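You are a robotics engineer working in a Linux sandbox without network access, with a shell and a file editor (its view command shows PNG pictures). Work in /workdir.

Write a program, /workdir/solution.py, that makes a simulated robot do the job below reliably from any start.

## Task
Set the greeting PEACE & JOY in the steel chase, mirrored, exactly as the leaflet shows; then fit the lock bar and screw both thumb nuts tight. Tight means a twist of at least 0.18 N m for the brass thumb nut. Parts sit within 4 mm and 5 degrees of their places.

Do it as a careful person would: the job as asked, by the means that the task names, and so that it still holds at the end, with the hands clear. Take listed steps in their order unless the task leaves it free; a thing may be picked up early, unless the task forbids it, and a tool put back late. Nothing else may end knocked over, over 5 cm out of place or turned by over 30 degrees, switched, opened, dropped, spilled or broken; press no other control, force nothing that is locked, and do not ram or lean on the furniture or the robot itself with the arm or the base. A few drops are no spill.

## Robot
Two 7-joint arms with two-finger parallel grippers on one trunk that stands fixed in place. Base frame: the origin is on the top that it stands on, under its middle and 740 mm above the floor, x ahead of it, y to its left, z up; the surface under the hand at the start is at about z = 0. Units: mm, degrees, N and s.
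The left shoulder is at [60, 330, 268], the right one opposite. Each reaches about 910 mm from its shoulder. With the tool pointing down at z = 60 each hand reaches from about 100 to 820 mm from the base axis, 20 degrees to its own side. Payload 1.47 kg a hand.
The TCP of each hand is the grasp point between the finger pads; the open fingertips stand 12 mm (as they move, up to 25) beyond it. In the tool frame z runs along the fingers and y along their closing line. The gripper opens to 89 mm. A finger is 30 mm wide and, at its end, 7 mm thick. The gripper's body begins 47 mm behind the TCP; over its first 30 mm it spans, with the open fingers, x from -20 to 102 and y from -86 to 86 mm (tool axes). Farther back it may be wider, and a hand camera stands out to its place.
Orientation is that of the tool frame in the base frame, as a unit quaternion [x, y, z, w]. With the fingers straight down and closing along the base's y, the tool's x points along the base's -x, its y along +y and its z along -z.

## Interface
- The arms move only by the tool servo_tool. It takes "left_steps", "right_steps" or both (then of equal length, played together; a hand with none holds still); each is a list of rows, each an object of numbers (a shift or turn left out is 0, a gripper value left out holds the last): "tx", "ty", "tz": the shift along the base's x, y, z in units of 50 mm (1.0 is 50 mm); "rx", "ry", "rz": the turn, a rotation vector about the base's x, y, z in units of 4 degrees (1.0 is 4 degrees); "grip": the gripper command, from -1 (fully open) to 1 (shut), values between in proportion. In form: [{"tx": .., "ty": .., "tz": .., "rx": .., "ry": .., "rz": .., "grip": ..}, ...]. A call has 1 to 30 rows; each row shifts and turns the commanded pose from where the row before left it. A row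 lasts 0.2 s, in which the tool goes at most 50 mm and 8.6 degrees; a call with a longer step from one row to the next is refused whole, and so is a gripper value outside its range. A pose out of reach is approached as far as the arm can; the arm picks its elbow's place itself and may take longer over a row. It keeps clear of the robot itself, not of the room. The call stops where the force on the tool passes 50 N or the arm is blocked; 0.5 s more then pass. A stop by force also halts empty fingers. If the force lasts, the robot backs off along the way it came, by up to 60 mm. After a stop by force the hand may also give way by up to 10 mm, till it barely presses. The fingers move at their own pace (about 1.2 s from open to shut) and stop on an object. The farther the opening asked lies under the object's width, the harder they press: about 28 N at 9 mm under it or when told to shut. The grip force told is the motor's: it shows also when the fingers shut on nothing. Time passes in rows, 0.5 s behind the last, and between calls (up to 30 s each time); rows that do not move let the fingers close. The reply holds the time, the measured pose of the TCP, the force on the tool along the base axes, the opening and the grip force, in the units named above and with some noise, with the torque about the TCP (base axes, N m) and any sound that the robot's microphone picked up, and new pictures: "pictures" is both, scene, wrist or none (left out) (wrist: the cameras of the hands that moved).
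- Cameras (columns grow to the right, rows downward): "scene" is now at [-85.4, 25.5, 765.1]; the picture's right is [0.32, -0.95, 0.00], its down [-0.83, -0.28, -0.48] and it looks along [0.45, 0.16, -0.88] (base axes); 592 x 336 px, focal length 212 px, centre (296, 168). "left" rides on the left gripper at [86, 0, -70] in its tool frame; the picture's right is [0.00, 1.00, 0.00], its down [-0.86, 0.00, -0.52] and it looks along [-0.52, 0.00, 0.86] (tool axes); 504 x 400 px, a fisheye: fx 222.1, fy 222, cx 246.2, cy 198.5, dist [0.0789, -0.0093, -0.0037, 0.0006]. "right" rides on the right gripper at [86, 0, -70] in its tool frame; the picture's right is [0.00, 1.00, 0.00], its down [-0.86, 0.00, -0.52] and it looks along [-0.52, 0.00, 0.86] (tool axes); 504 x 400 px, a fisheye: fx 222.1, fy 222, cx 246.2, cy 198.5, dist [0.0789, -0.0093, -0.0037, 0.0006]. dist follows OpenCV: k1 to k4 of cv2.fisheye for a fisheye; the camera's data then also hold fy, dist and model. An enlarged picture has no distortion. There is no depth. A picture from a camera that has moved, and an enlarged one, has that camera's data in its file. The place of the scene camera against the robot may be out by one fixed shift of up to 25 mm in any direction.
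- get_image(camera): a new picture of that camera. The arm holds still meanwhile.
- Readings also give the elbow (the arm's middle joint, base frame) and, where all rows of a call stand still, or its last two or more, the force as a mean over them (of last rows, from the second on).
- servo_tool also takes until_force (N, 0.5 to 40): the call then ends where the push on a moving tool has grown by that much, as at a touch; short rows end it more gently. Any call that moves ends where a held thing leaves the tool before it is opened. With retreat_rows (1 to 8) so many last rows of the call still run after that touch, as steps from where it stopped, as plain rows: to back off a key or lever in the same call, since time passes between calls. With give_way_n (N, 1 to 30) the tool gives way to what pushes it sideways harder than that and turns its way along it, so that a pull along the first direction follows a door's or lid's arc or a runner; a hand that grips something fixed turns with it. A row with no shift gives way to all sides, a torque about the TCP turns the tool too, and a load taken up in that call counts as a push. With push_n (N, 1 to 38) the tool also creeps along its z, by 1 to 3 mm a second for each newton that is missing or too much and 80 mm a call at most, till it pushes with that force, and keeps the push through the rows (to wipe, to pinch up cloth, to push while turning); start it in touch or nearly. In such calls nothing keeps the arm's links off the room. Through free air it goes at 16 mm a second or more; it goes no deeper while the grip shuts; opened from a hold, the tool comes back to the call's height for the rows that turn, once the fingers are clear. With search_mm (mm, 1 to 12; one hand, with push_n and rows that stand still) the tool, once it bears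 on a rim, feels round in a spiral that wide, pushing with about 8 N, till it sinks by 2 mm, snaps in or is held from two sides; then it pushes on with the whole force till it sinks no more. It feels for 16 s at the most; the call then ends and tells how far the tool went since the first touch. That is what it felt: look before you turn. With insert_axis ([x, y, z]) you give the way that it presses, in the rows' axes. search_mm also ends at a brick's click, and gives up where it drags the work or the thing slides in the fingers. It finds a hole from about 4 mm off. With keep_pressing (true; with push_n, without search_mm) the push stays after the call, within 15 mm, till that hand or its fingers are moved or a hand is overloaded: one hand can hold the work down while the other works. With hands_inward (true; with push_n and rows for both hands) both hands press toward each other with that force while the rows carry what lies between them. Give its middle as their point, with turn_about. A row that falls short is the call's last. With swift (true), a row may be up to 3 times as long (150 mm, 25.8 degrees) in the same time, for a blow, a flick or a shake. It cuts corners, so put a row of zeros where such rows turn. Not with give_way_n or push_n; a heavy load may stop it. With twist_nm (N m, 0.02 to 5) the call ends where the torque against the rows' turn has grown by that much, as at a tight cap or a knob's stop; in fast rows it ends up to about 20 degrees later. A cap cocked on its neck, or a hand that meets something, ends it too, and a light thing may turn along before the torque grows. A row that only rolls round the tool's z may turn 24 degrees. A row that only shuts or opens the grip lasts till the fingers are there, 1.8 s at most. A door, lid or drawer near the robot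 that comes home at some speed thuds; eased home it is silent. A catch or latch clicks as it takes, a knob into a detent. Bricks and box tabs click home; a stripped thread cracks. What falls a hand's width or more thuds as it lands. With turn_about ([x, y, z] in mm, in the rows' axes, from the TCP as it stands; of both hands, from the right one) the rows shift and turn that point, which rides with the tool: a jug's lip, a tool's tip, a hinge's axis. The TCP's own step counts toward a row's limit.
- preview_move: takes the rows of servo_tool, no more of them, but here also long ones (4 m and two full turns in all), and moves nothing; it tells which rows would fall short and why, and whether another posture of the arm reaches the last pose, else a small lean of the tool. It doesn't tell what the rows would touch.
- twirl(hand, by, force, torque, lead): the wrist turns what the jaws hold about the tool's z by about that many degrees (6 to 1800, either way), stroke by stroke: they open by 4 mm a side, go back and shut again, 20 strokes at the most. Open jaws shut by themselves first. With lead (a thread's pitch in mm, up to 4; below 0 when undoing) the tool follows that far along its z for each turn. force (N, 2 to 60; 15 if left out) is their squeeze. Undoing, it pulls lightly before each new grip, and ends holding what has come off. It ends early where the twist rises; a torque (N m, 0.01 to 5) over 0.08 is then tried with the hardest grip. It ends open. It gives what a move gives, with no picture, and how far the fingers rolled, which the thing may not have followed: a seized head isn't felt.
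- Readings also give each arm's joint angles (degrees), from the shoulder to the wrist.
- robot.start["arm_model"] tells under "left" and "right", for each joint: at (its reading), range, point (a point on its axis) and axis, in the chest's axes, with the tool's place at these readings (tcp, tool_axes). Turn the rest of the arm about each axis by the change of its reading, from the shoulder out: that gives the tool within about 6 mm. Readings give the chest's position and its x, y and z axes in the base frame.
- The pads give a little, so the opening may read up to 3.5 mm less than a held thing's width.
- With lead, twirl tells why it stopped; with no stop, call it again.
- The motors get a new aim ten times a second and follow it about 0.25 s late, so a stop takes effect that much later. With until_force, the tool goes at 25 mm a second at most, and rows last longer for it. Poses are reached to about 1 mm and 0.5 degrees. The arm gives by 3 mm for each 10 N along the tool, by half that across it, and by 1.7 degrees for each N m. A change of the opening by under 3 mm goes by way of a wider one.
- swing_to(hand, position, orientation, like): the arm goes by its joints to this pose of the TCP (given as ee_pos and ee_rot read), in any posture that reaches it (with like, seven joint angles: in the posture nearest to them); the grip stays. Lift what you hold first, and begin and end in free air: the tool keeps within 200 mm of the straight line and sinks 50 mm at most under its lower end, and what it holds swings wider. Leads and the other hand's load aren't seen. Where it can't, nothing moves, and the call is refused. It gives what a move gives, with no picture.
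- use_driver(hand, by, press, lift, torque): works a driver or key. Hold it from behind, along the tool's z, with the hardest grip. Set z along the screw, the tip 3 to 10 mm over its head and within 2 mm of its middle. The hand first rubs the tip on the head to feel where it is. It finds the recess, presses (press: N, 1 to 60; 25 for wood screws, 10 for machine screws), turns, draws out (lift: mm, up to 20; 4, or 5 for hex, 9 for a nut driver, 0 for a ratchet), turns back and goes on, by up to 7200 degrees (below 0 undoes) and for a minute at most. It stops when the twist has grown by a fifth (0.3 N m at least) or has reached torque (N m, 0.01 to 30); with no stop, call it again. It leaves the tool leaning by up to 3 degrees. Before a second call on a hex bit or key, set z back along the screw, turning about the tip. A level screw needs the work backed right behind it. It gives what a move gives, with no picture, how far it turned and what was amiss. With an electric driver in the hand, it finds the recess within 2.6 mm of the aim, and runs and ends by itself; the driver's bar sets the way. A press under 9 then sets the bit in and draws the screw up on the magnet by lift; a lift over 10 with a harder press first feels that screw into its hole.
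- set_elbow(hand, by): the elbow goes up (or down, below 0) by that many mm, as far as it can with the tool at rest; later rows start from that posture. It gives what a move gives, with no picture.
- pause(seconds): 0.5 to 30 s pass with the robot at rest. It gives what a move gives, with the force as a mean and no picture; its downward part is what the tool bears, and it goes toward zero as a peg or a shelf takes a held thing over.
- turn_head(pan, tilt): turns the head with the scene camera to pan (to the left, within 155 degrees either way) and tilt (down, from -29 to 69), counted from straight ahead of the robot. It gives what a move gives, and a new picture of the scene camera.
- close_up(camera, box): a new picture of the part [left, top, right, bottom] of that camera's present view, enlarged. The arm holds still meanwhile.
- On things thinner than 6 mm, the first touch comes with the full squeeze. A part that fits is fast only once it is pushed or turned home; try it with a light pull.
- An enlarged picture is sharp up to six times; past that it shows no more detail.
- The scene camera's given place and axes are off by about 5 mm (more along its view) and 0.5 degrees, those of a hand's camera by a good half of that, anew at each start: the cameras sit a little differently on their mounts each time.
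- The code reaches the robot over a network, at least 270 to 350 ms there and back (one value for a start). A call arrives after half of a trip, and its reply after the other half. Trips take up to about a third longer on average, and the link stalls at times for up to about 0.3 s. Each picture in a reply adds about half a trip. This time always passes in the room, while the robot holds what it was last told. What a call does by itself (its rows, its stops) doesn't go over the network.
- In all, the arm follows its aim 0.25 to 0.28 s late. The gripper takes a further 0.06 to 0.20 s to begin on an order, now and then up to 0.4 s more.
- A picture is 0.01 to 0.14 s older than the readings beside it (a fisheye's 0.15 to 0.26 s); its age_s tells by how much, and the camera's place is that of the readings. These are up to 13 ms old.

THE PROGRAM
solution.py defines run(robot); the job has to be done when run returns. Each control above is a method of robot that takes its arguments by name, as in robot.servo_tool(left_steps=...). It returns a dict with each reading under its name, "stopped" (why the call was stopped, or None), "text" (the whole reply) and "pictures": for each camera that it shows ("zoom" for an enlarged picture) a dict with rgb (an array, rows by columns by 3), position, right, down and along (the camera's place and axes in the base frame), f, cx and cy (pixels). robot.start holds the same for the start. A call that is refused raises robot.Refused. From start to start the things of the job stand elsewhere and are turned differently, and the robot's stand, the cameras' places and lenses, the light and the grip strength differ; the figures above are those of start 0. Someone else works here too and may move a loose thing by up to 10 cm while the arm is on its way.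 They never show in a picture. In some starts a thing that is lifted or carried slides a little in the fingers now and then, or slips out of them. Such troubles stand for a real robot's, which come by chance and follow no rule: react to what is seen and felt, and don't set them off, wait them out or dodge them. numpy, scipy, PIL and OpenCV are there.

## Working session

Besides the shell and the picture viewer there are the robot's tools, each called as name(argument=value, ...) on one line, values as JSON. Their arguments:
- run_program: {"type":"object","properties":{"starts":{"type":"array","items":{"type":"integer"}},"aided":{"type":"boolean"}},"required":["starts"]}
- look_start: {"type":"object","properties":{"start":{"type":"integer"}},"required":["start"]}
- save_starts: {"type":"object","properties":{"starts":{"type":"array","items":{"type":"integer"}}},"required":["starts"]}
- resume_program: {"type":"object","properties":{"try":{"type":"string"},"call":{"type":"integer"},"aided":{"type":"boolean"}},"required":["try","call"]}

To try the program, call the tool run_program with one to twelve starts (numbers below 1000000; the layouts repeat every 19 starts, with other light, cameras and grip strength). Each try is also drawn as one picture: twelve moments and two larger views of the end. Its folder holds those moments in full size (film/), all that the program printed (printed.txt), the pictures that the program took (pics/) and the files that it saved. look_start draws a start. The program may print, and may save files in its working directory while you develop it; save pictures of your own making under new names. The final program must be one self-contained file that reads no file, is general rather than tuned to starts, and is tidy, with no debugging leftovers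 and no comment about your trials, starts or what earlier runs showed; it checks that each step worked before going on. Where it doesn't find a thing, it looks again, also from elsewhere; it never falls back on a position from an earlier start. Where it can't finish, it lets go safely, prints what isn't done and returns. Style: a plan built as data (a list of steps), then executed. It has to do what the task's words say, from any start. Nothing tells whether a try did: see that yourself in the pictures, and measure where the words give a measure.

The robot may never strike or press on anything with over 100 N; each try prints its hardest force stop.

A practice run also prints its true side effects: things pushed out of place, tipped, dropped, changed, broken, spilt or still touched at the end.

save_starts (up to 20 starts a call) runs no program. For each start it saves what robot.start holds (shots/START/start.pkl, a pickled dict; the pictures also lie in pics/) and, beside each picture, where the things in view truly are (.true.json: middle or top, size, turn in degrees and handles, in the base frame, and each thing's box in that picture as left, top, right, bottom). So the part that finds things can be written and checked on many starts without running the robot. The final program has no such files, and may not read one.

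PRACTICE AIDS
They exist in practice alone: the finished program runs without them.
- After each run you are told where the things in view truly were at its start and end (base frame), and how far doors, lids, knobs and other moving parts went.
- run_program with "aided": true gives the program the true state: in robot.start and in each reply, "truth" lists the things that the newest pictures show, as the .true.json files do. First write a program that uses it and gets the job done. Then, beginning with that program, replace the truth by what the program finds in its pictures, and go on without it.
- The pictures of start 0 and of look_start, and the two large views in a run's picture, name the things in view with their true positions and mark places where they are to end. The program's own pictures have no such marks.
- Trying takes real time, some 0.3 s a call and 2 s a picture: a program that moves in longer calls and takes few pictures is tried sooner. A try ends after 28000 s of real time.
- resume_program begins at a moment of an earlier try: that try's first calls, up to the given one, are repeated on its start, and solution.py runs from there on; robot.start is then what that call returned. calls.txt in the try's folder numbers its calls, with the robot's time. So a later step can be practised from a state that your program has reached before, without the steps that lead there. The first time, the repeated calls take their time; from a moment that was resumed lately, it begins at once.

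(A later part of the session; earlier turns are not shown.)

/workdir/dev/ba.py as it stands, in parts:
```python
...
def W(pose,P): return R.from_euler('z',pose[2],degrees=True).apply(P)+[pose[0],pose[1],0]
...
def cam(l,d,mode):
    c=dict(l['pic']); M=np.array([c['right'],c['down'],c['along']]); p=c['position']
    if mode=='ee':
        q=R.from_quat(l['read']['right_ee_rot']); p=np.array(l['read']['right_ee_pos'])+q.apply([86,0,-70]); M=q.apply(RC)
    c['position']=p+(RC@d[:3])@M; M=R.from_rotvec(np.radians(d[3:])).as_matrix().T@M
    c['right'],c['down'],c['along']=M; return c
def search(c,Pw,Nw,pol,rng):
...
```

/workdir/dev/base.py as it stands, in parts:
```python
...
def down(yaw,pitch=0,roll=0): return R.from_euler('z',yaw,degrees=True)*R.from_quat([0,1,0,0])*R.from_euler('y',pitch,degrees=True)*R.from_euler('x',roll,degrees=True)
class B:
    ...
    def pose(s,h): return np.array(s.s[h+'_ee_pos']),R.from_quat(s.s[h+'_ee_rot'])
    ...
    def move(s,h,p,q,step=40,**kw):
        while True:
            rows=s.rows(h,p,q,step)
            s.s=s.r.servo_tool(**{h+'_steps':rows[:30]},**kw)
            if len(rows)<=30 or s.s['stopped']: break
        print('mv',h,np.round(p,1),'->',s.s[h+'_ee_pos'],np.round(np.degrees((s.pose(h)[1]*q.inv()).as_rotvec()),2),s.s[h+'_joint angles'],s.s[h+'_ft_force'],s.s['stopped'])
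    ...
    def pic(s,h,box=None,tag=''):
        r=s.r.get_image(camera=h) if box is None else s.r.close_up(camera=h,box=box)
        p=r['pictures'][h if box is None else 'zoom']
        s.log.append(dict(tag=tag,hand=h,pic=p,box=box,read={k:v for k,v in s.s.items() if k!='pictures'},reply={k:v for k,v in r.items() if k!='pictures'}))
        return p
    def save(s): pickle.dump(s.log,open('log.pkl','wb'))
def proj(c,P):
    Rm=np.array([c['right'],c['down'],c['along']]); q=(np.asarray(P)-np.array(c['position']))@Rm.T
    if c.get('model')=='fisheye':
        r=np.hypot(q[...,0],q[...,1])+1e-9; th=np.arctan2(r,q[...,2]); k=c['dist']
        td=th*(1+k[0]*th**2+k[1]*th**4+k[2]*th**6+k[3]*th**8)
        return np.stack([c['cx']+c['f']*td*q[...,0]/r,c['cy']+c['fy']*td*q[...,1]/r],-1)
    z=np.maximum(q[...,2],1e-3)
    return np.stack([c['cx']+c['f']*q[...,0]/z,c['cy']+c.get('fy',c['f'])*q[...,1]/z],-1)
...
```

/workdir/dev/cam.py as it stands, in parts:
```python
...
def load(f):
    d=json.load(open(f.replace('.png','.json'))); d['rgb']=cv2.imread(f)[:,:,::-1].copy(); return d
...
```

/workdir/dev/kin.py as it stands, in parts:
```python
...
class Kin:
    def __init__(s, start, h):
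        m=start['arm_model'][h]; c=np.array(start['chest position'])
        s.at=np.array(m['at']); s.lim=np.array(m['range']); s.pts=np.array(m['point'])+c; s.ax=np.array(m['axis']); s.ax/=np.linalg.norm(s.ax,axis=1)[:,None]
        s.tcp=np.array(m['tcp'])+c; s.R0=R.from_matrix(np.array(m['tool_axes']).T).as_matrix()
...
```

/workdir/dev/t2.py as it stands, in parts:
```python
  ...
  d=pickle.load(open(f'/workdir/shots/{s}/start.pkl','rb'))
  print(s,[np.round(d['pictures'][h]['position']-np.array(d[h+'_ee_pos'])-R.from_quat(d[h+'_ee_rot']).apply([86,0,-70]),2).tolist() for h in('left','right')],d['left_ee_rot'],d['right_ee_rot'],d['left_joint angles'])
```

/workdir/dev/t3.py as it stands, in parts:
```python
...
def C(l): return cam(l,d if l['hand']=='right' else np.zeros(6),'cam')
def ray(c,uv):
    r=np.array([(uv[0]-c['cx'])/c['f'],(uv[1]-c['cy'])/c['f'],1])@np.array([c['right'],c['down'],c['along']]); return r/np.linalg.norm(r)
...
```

View /workdir/dev/a.png

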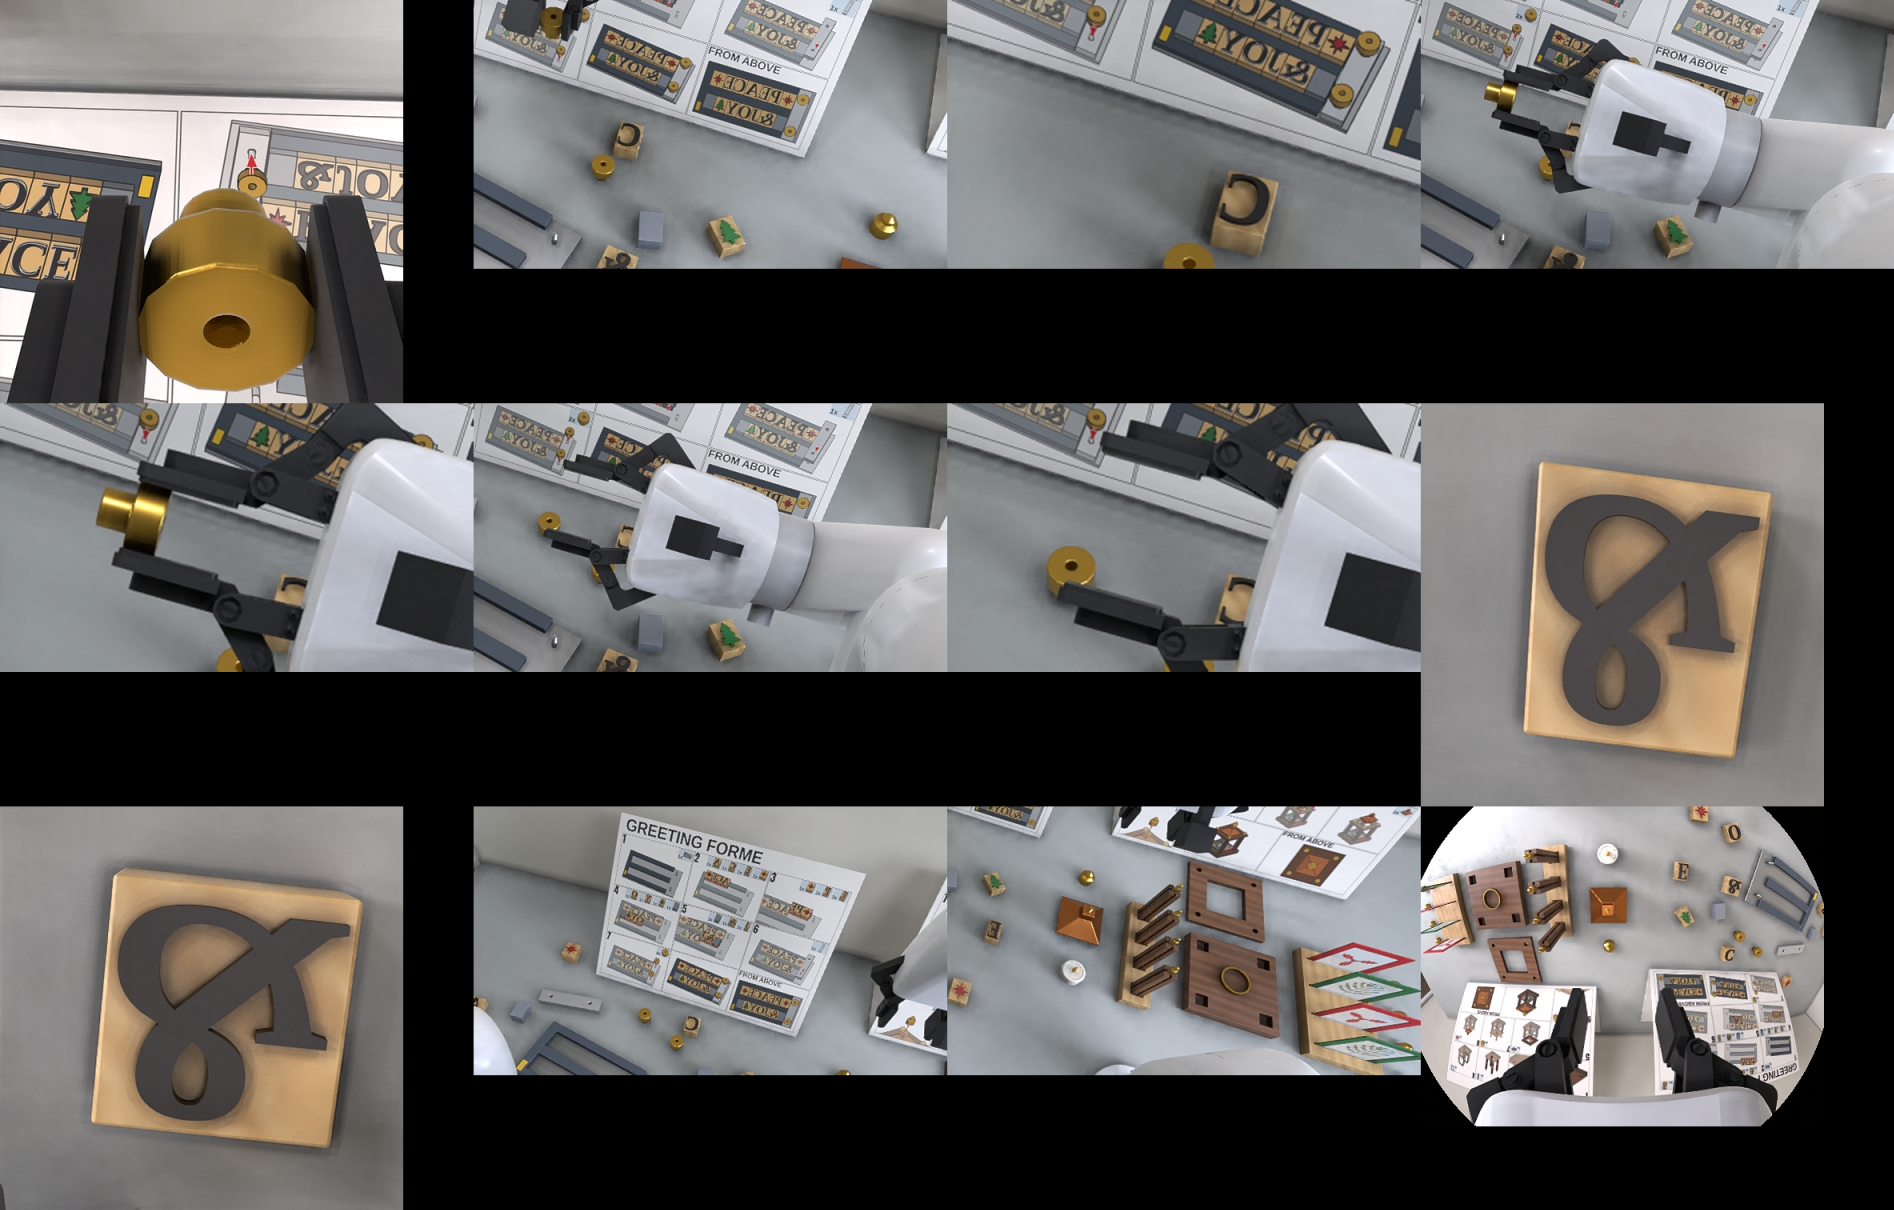

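```bash
cd /workdir/dev
cat > t4.py <<'E'
from t3 import *
L2=pickle.load(open('/workdir/runs/005_start0/log.pkl','rb'))
H=[l for l in L2 if l['tag']=='hand']
l=H[4]; q=R.from_quat(l['read']['right_ee_rot']); p=np.array(l['read']['right_ee_pos'])
k=3;Yy,Zz=np.meshgrid(np.arange(-90,90,1/k),np.arange(40,-260,-1/k),indexing='ij')
P=p+q.apply(np.stack([0*Yy,Yy,Zz],-1).reshape(-1,3)); uv=proj(l['pic'],P).reshape(*Yy.shape,2).astype(np.float32)
o=cv2.remap(l['pic']['rgb'],uv[...,0],uv[...,1],1)
for y in range(-90,90,10):
    for z in range(40,-260,-10): cv2.circle(o,((40-z)*k,(y+90)*k),1,(255,0,0) if y%50 or z%50 else (0,255,0),-1)
cs=[l for l in L2 if l['tag']=='leaf'][0]['pic']
import glob
def onz(c,uv,z): r=ray(c,uv); return c['position']+r*(z-c['position'][2])/r[2]
f=lambda a,b:((a-473.6)/.8,(b-806.4)/.8)
A,Bq=onz(cs,f(597,972),0),onz(cs,f(796,1035),0); print(A,Bq,np.linalg.norm(A-Bq))
for z in (180,200,220,240,260,280): a,b=onz(cs,f(622,813),z),onz(cs,f(866,874),z); print(z,a.round(),b.round(),np.linalg.norm(a-b).round())
# glyphs
Wd=dict(star=30,E=23,C=27,A=33,P=25,tree=26,Y=29,O=31,J=19); Wd['&']=35
yaw=dict(star=-89,E=-91,C=-87,A=-87,P=-136,tree=-52,Y=-84,O=-65,J=-82); yaw['&']=-96
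pos=dict(star=(145,-51),E=(266,-80),C=(443,72),A=(345,487),P=(279,410),tree=(358,-60),Y=(145,384),O=(172,24),J=(267,462)); pos['&']=(282,40)
G={};ims=[]
for l in L+L2:
    n=l['tag']
    if n not in Wd: continue
    c=C(l); rgb=c['rgb'].astype(np.float32); c2=dict(c); c2['rgb']=rgb
    y=np.array([*pos[n],yaw[n],Wd[n],20.])
    def mp(y):
        w=y[3]/2;t=np.linspace(-.85,.85,20);o=np.ones(20)
        P=np.vstack([np.c_[w*o,18*t],np.c_[-w*o,18*t],np.c_[w*t,18*o],np.c_[w*t,-18*o]]); N=np.repeat([[1,0,0],[-1,0,0],[0,1,0],[0,-1,0]],20,0)
        return W(y,np.c_[P,np.full(80,y[4])]),W([0,0,y[2]],N)
    c2['rgb']=np.dstack([(rgb[...,0]-rgb[...,2])*2]*3)
    for rng in(40,20,8,4,3):
        m,nn,ok=search(c2,*mp(y),-np.ones(80),rng)
        y=least_squares(lambda y:np.r_[((proj(c,mp(y)[0])-m)*nn).sum(1)[ok],(y[3:]-[Wd[n],20])*(100 if rng>10 else 0)],y,loss='soft_l1' if rng<10 else 'linear').x
    k=10;V,U=np.meshgrid(np.arange(20,-20,-1/k),np.arange(-20,20,1/k),indexing='ij')
    uv=proj(c,W(y,np.stack([U,V,0*U+y[4]+3],-1).reshape(-1,3))).reshape(400,400,2).astype(np.float32)
    im=cv2.remap(c['rgb'],uv[...,0],uv[...,1],1); F=cv2.GaussianBlur(im.astype(np.float32),(0,0),1)
    ins=(abs(U)<Wd[n]/2-.5)&(abs(V)<17.3)
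    if n=='star': m=F[...,0]/F[...,1]>1.75
    elif n=='tree': m=F[...,1]/F[...,0]>1.25
    else: m=F[...,0]/F[...,2]<1.3
    m=cv2.morphologyEx((m&ins).astype(np.uint8),cv2.MORPH_OPEN,np.ones((3,3)))
    cs_,hi=cv2.findContours(m,cv2.RETR_CCOMP,cv2.CHAIN_APPROX_NONE)
    pl=[cv2.approxPolyDP(cc,2.6,True)[:,0] for cc in cs_ if cv2.contourArea(cc)>300]
    cv2.polylines(im,pl,True,(0,255,255)); ims.append(cv2.resize(im,(240,240),interpolation=cv2.INTER_AREA))
    G[n]=[np.c_[p[:,0]-200,200-p[:,1]].ravel().tolist() for p in pl]
    print(n,y.round(2),[len(p) for p in pl])
json.dump(G,open('glyphs.json','w'))
cv2.imwrite('a.png',np.vstack([cv2.copyMakeBorder(o,0,0,0,300,0),np.hstack(ims[:5]),np.hstack(ims[5:])])[:,:,::-1])
E
python3 t4.py
```

```text
[517.51375411 316.14441575   0.        ] [ 495.04069583 -104.37232658    0.        ] 421.1168115055316
180 [781. 350. 180.] [ 753. -136.  180.] 486.0
200 [751. 339. 200.] [ 725. -130.  200.] 470.0
220 [721. 328. 220.] [ 696. -125.  220.] 453.0
240 [692. 317. 240.] [ 667. -119.  240.] 436.0
260 [662. 306. 260.] [ 639. -114.  260.] 420.0
280 [633. 295. 280.] [ 610. -108.  280.] 403.0
& [282.  40. -96.  35.  20.] [4]
tree [359.37 -59.14 -52.12  25.78  19.6 ] [22]
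E [266.97 -78.76 -90.55  22.83  19.48] [30]
C [443.72  73.1  -87.    26.83  19.96] [40]
O [172.65  24.78 -64.98  30.8   19.4 ] [25, 19]
star [146.25 -50.02 -89.47  29.8   19.48] [20]
A [343.84 489.69 -87.02  32.85  19.49] [21, 5]
J [266.27 464.01 -81.79  18.84  19.25] [20]
P [ 277.69  412.78 -136.01   24.83   19.28] [21, 10]
Y [145.85 386.38 -83.81  27.72  27.16] [26, 4]
& [283.44  41.34 -96.3   34.84  19.66] [40, 10, 10]/workdir/dev/t4.py:40: RuntimeWarning: invalid value encountered in divide
  else: m=F[...,0]/F[...,2]<1.3
Traceback (most recent call last):
  File "/workdir/dev/t4.py", line 48, in <module>
    cv2.imwrite('a.png',np.vstack([cv2.copyMakeBorder(o,0,0,0,300,0),np.hstack(ims[:5]),np.hstack(ims[5:])])[:,:,::-1])
                        ~~~~~~~~~^^^^^^^^^^^^^^^^^^^^^^^^^^^^^^^^^^^^^^^^^^^^^^^^^^^^^^^^^^^^^^^^^^^^^^^^^^^
ValueError: all the input array dimensions except for the concatenation axis must match exactly, but along dimension 1, the array at index 0 has size 1200 and the array at index 2 has size 1440
```

View /workdir/dev/a.png

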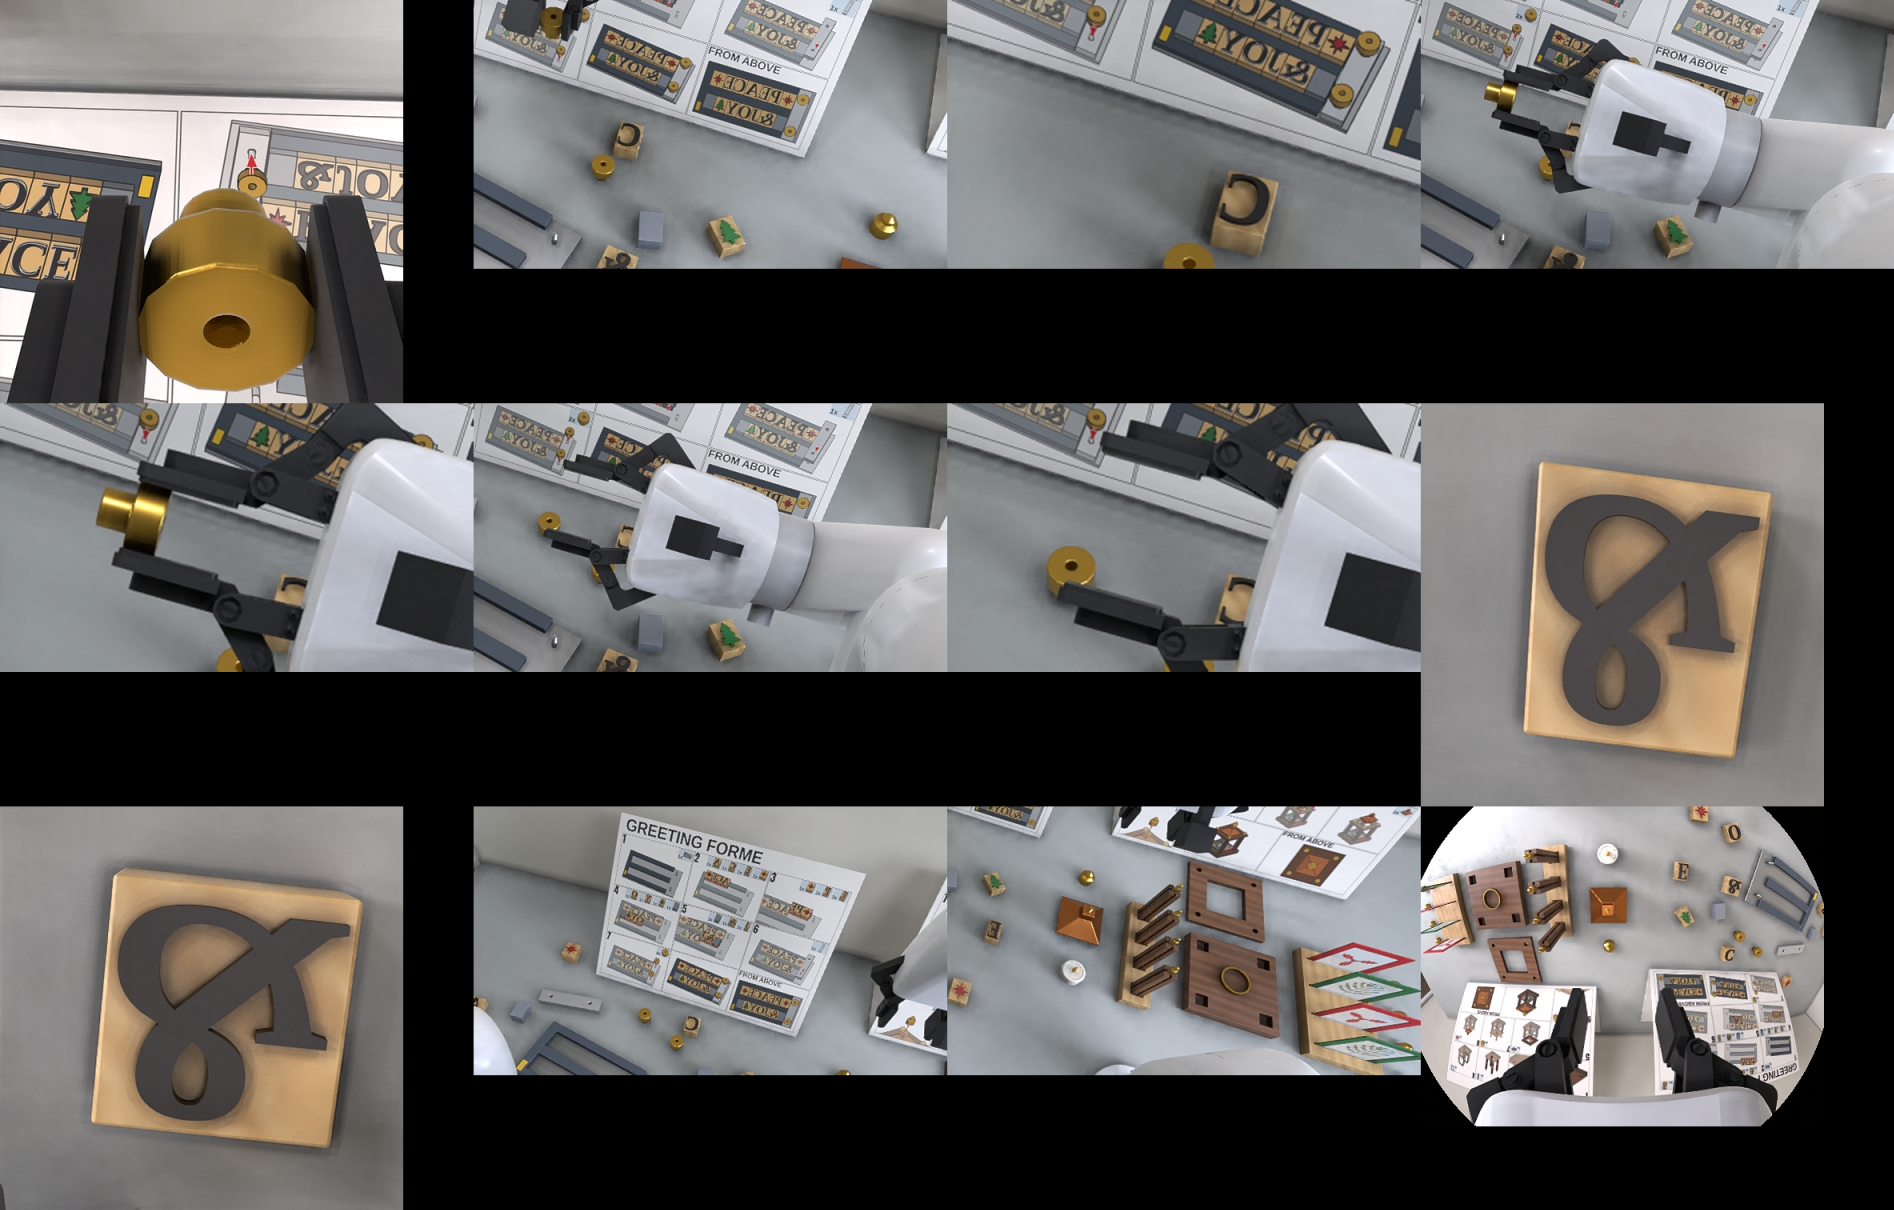

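```bash
cd /workdir/dev && python3 - <<'E'
s=open('t4.py').read()
s=s.replace("for l in L+L2:","for l in [l for l in L if l['tag']!='&']+L2:")
s=s.replace("        y=least_squares(lambda y","        if n=='Y': ok[40:60]=False\n        y=least_squares(lambda y")
s=s.replace("(y[3:]-[Wd[n],20])*(100 if rng>10 else 0)","(y[3:]-[Wd[n]-.18,19.4])*100").replace("y[4]+3]","y[4]+3.4]")
open('t4.py','w').write(s)
E
python3 t4.py | tail -10
```

```text
tree [359.37 -59.14 -52.12  25.82  19.4 ] [21]
E [266.97 -78.76 -90.55  22.82  19.4 ] [31]
C [443.72  73.11 -87.    26.83  19.4 ] [40]
O [172.65  24.78 -64.98  30.82  19.4 ] [27, 19]
star [146.24 -50.02 -89.47  29.82  19.4 ] [19]
A [343.84 489.69 -87.02  32.82  19.4 ] [21, 6]
J [266.28 464.01 -81.8   18.82  19.4 ] [21]
P [ 277.69  412.78 -136.01   24.82   19.4 ] [23, 11]
Y [143.76 386.09 -83.8   28.82  19.4 ] [27]
& [283.44  41.34 -96.3   34.82  19.4 ] [39, 10, 10]/workdir/dev/t4.py:41: RuntimeWarning: invalid value encountered in divide
  else: m=F[...,0]/F[...,2]<1.3
```

View /workdir/dev/a.png

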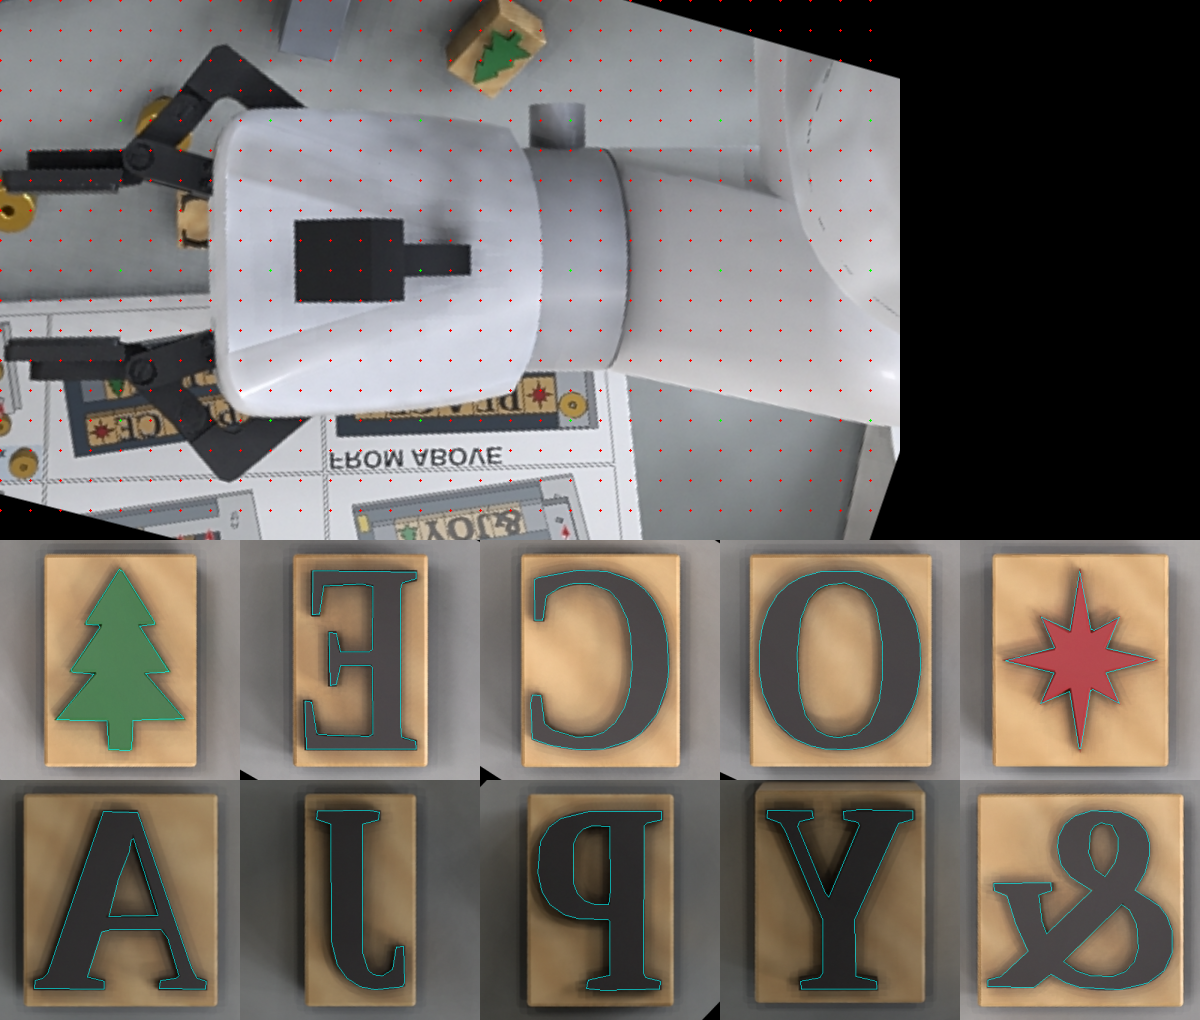

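```bash
cd /workdir
cat dev/base.py > solution.py; cat >> solution.py <<'E'
import sys
def run(robot):
    global print
    f=open('out.txt','w'); import builtins
    print=lambda *a: builtins.print(*a,file=f,flush=True)
    b=B(robot)
    b.s=robot.servo_tool(left_steps=[dict(grip=-.1)],right_steps=[dict(grip=-.1)])
    for h,sts in (('right',[(410,160,0),(410,-20,0),(300,20,-90),(190,-10,-179),(190,150,-179),(330,-220,-90)]),('left',[(410,500,0),(410,350,-5),(330,330,-90),(280,320,-180),(190,510,-180)])):
        for i,(x,y,yaw) in enumerate(sts):
            b.move(h,[x,y,230 if i<5 else 280],down(yaw))
            if i<5: b.pic(h,[160,5,332,240],'survey')
            if i==3: b.pic(h,[170,190,322,300],'finger')
    b.s=robot.turn_head(pan=20,tilt=50)
    c=b.s['pictures']['scene']; P=np.array([540,170,70]); uv=proj(c,P); r=c['f']*150/900
    b.pic('scene',[uv[0]-2*r,uv[1]-r,uv[0]+2*r,uv[1]+r],'leaf')
    b.save()
    if robot.start['left_ee_pos'][1]==536.4:
        h='left'; b.move(h,[330,300,80],down(-90))
        for d in [(0,0,0),(0,0,0),(.5,0,0),(.5,0,0),(-.3,0,0),(-.3,0,0),(0,1,0),(0,-.2,0),(0,0,-2),(0,0,-2),(0,0,-5),(0,0,-5),(0,0,-10),(0,0,10),(0,0,-10),(0,0,10),(0,20,0),(0,-20,0),(0,20,0),(0,-20,0),(0,0,0),(0,0,0)]:
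            p,q=b.pose(h); b.s=robot.servo_tool(left_steps=[dict(tx=d[0]/150,ty=d[1]/150,tz=d[2]/150)]*3)
            print(d,(b.pose(h)[0]-p-d).round(1),np.degrees((b.pose(h)[1]*q.inv()).as_rotvec()).round(1),b.s['time'])
        b.move(h,[150,330,120],down(-90)); print(b.s['text'])
E
```

```text
(no output)
```

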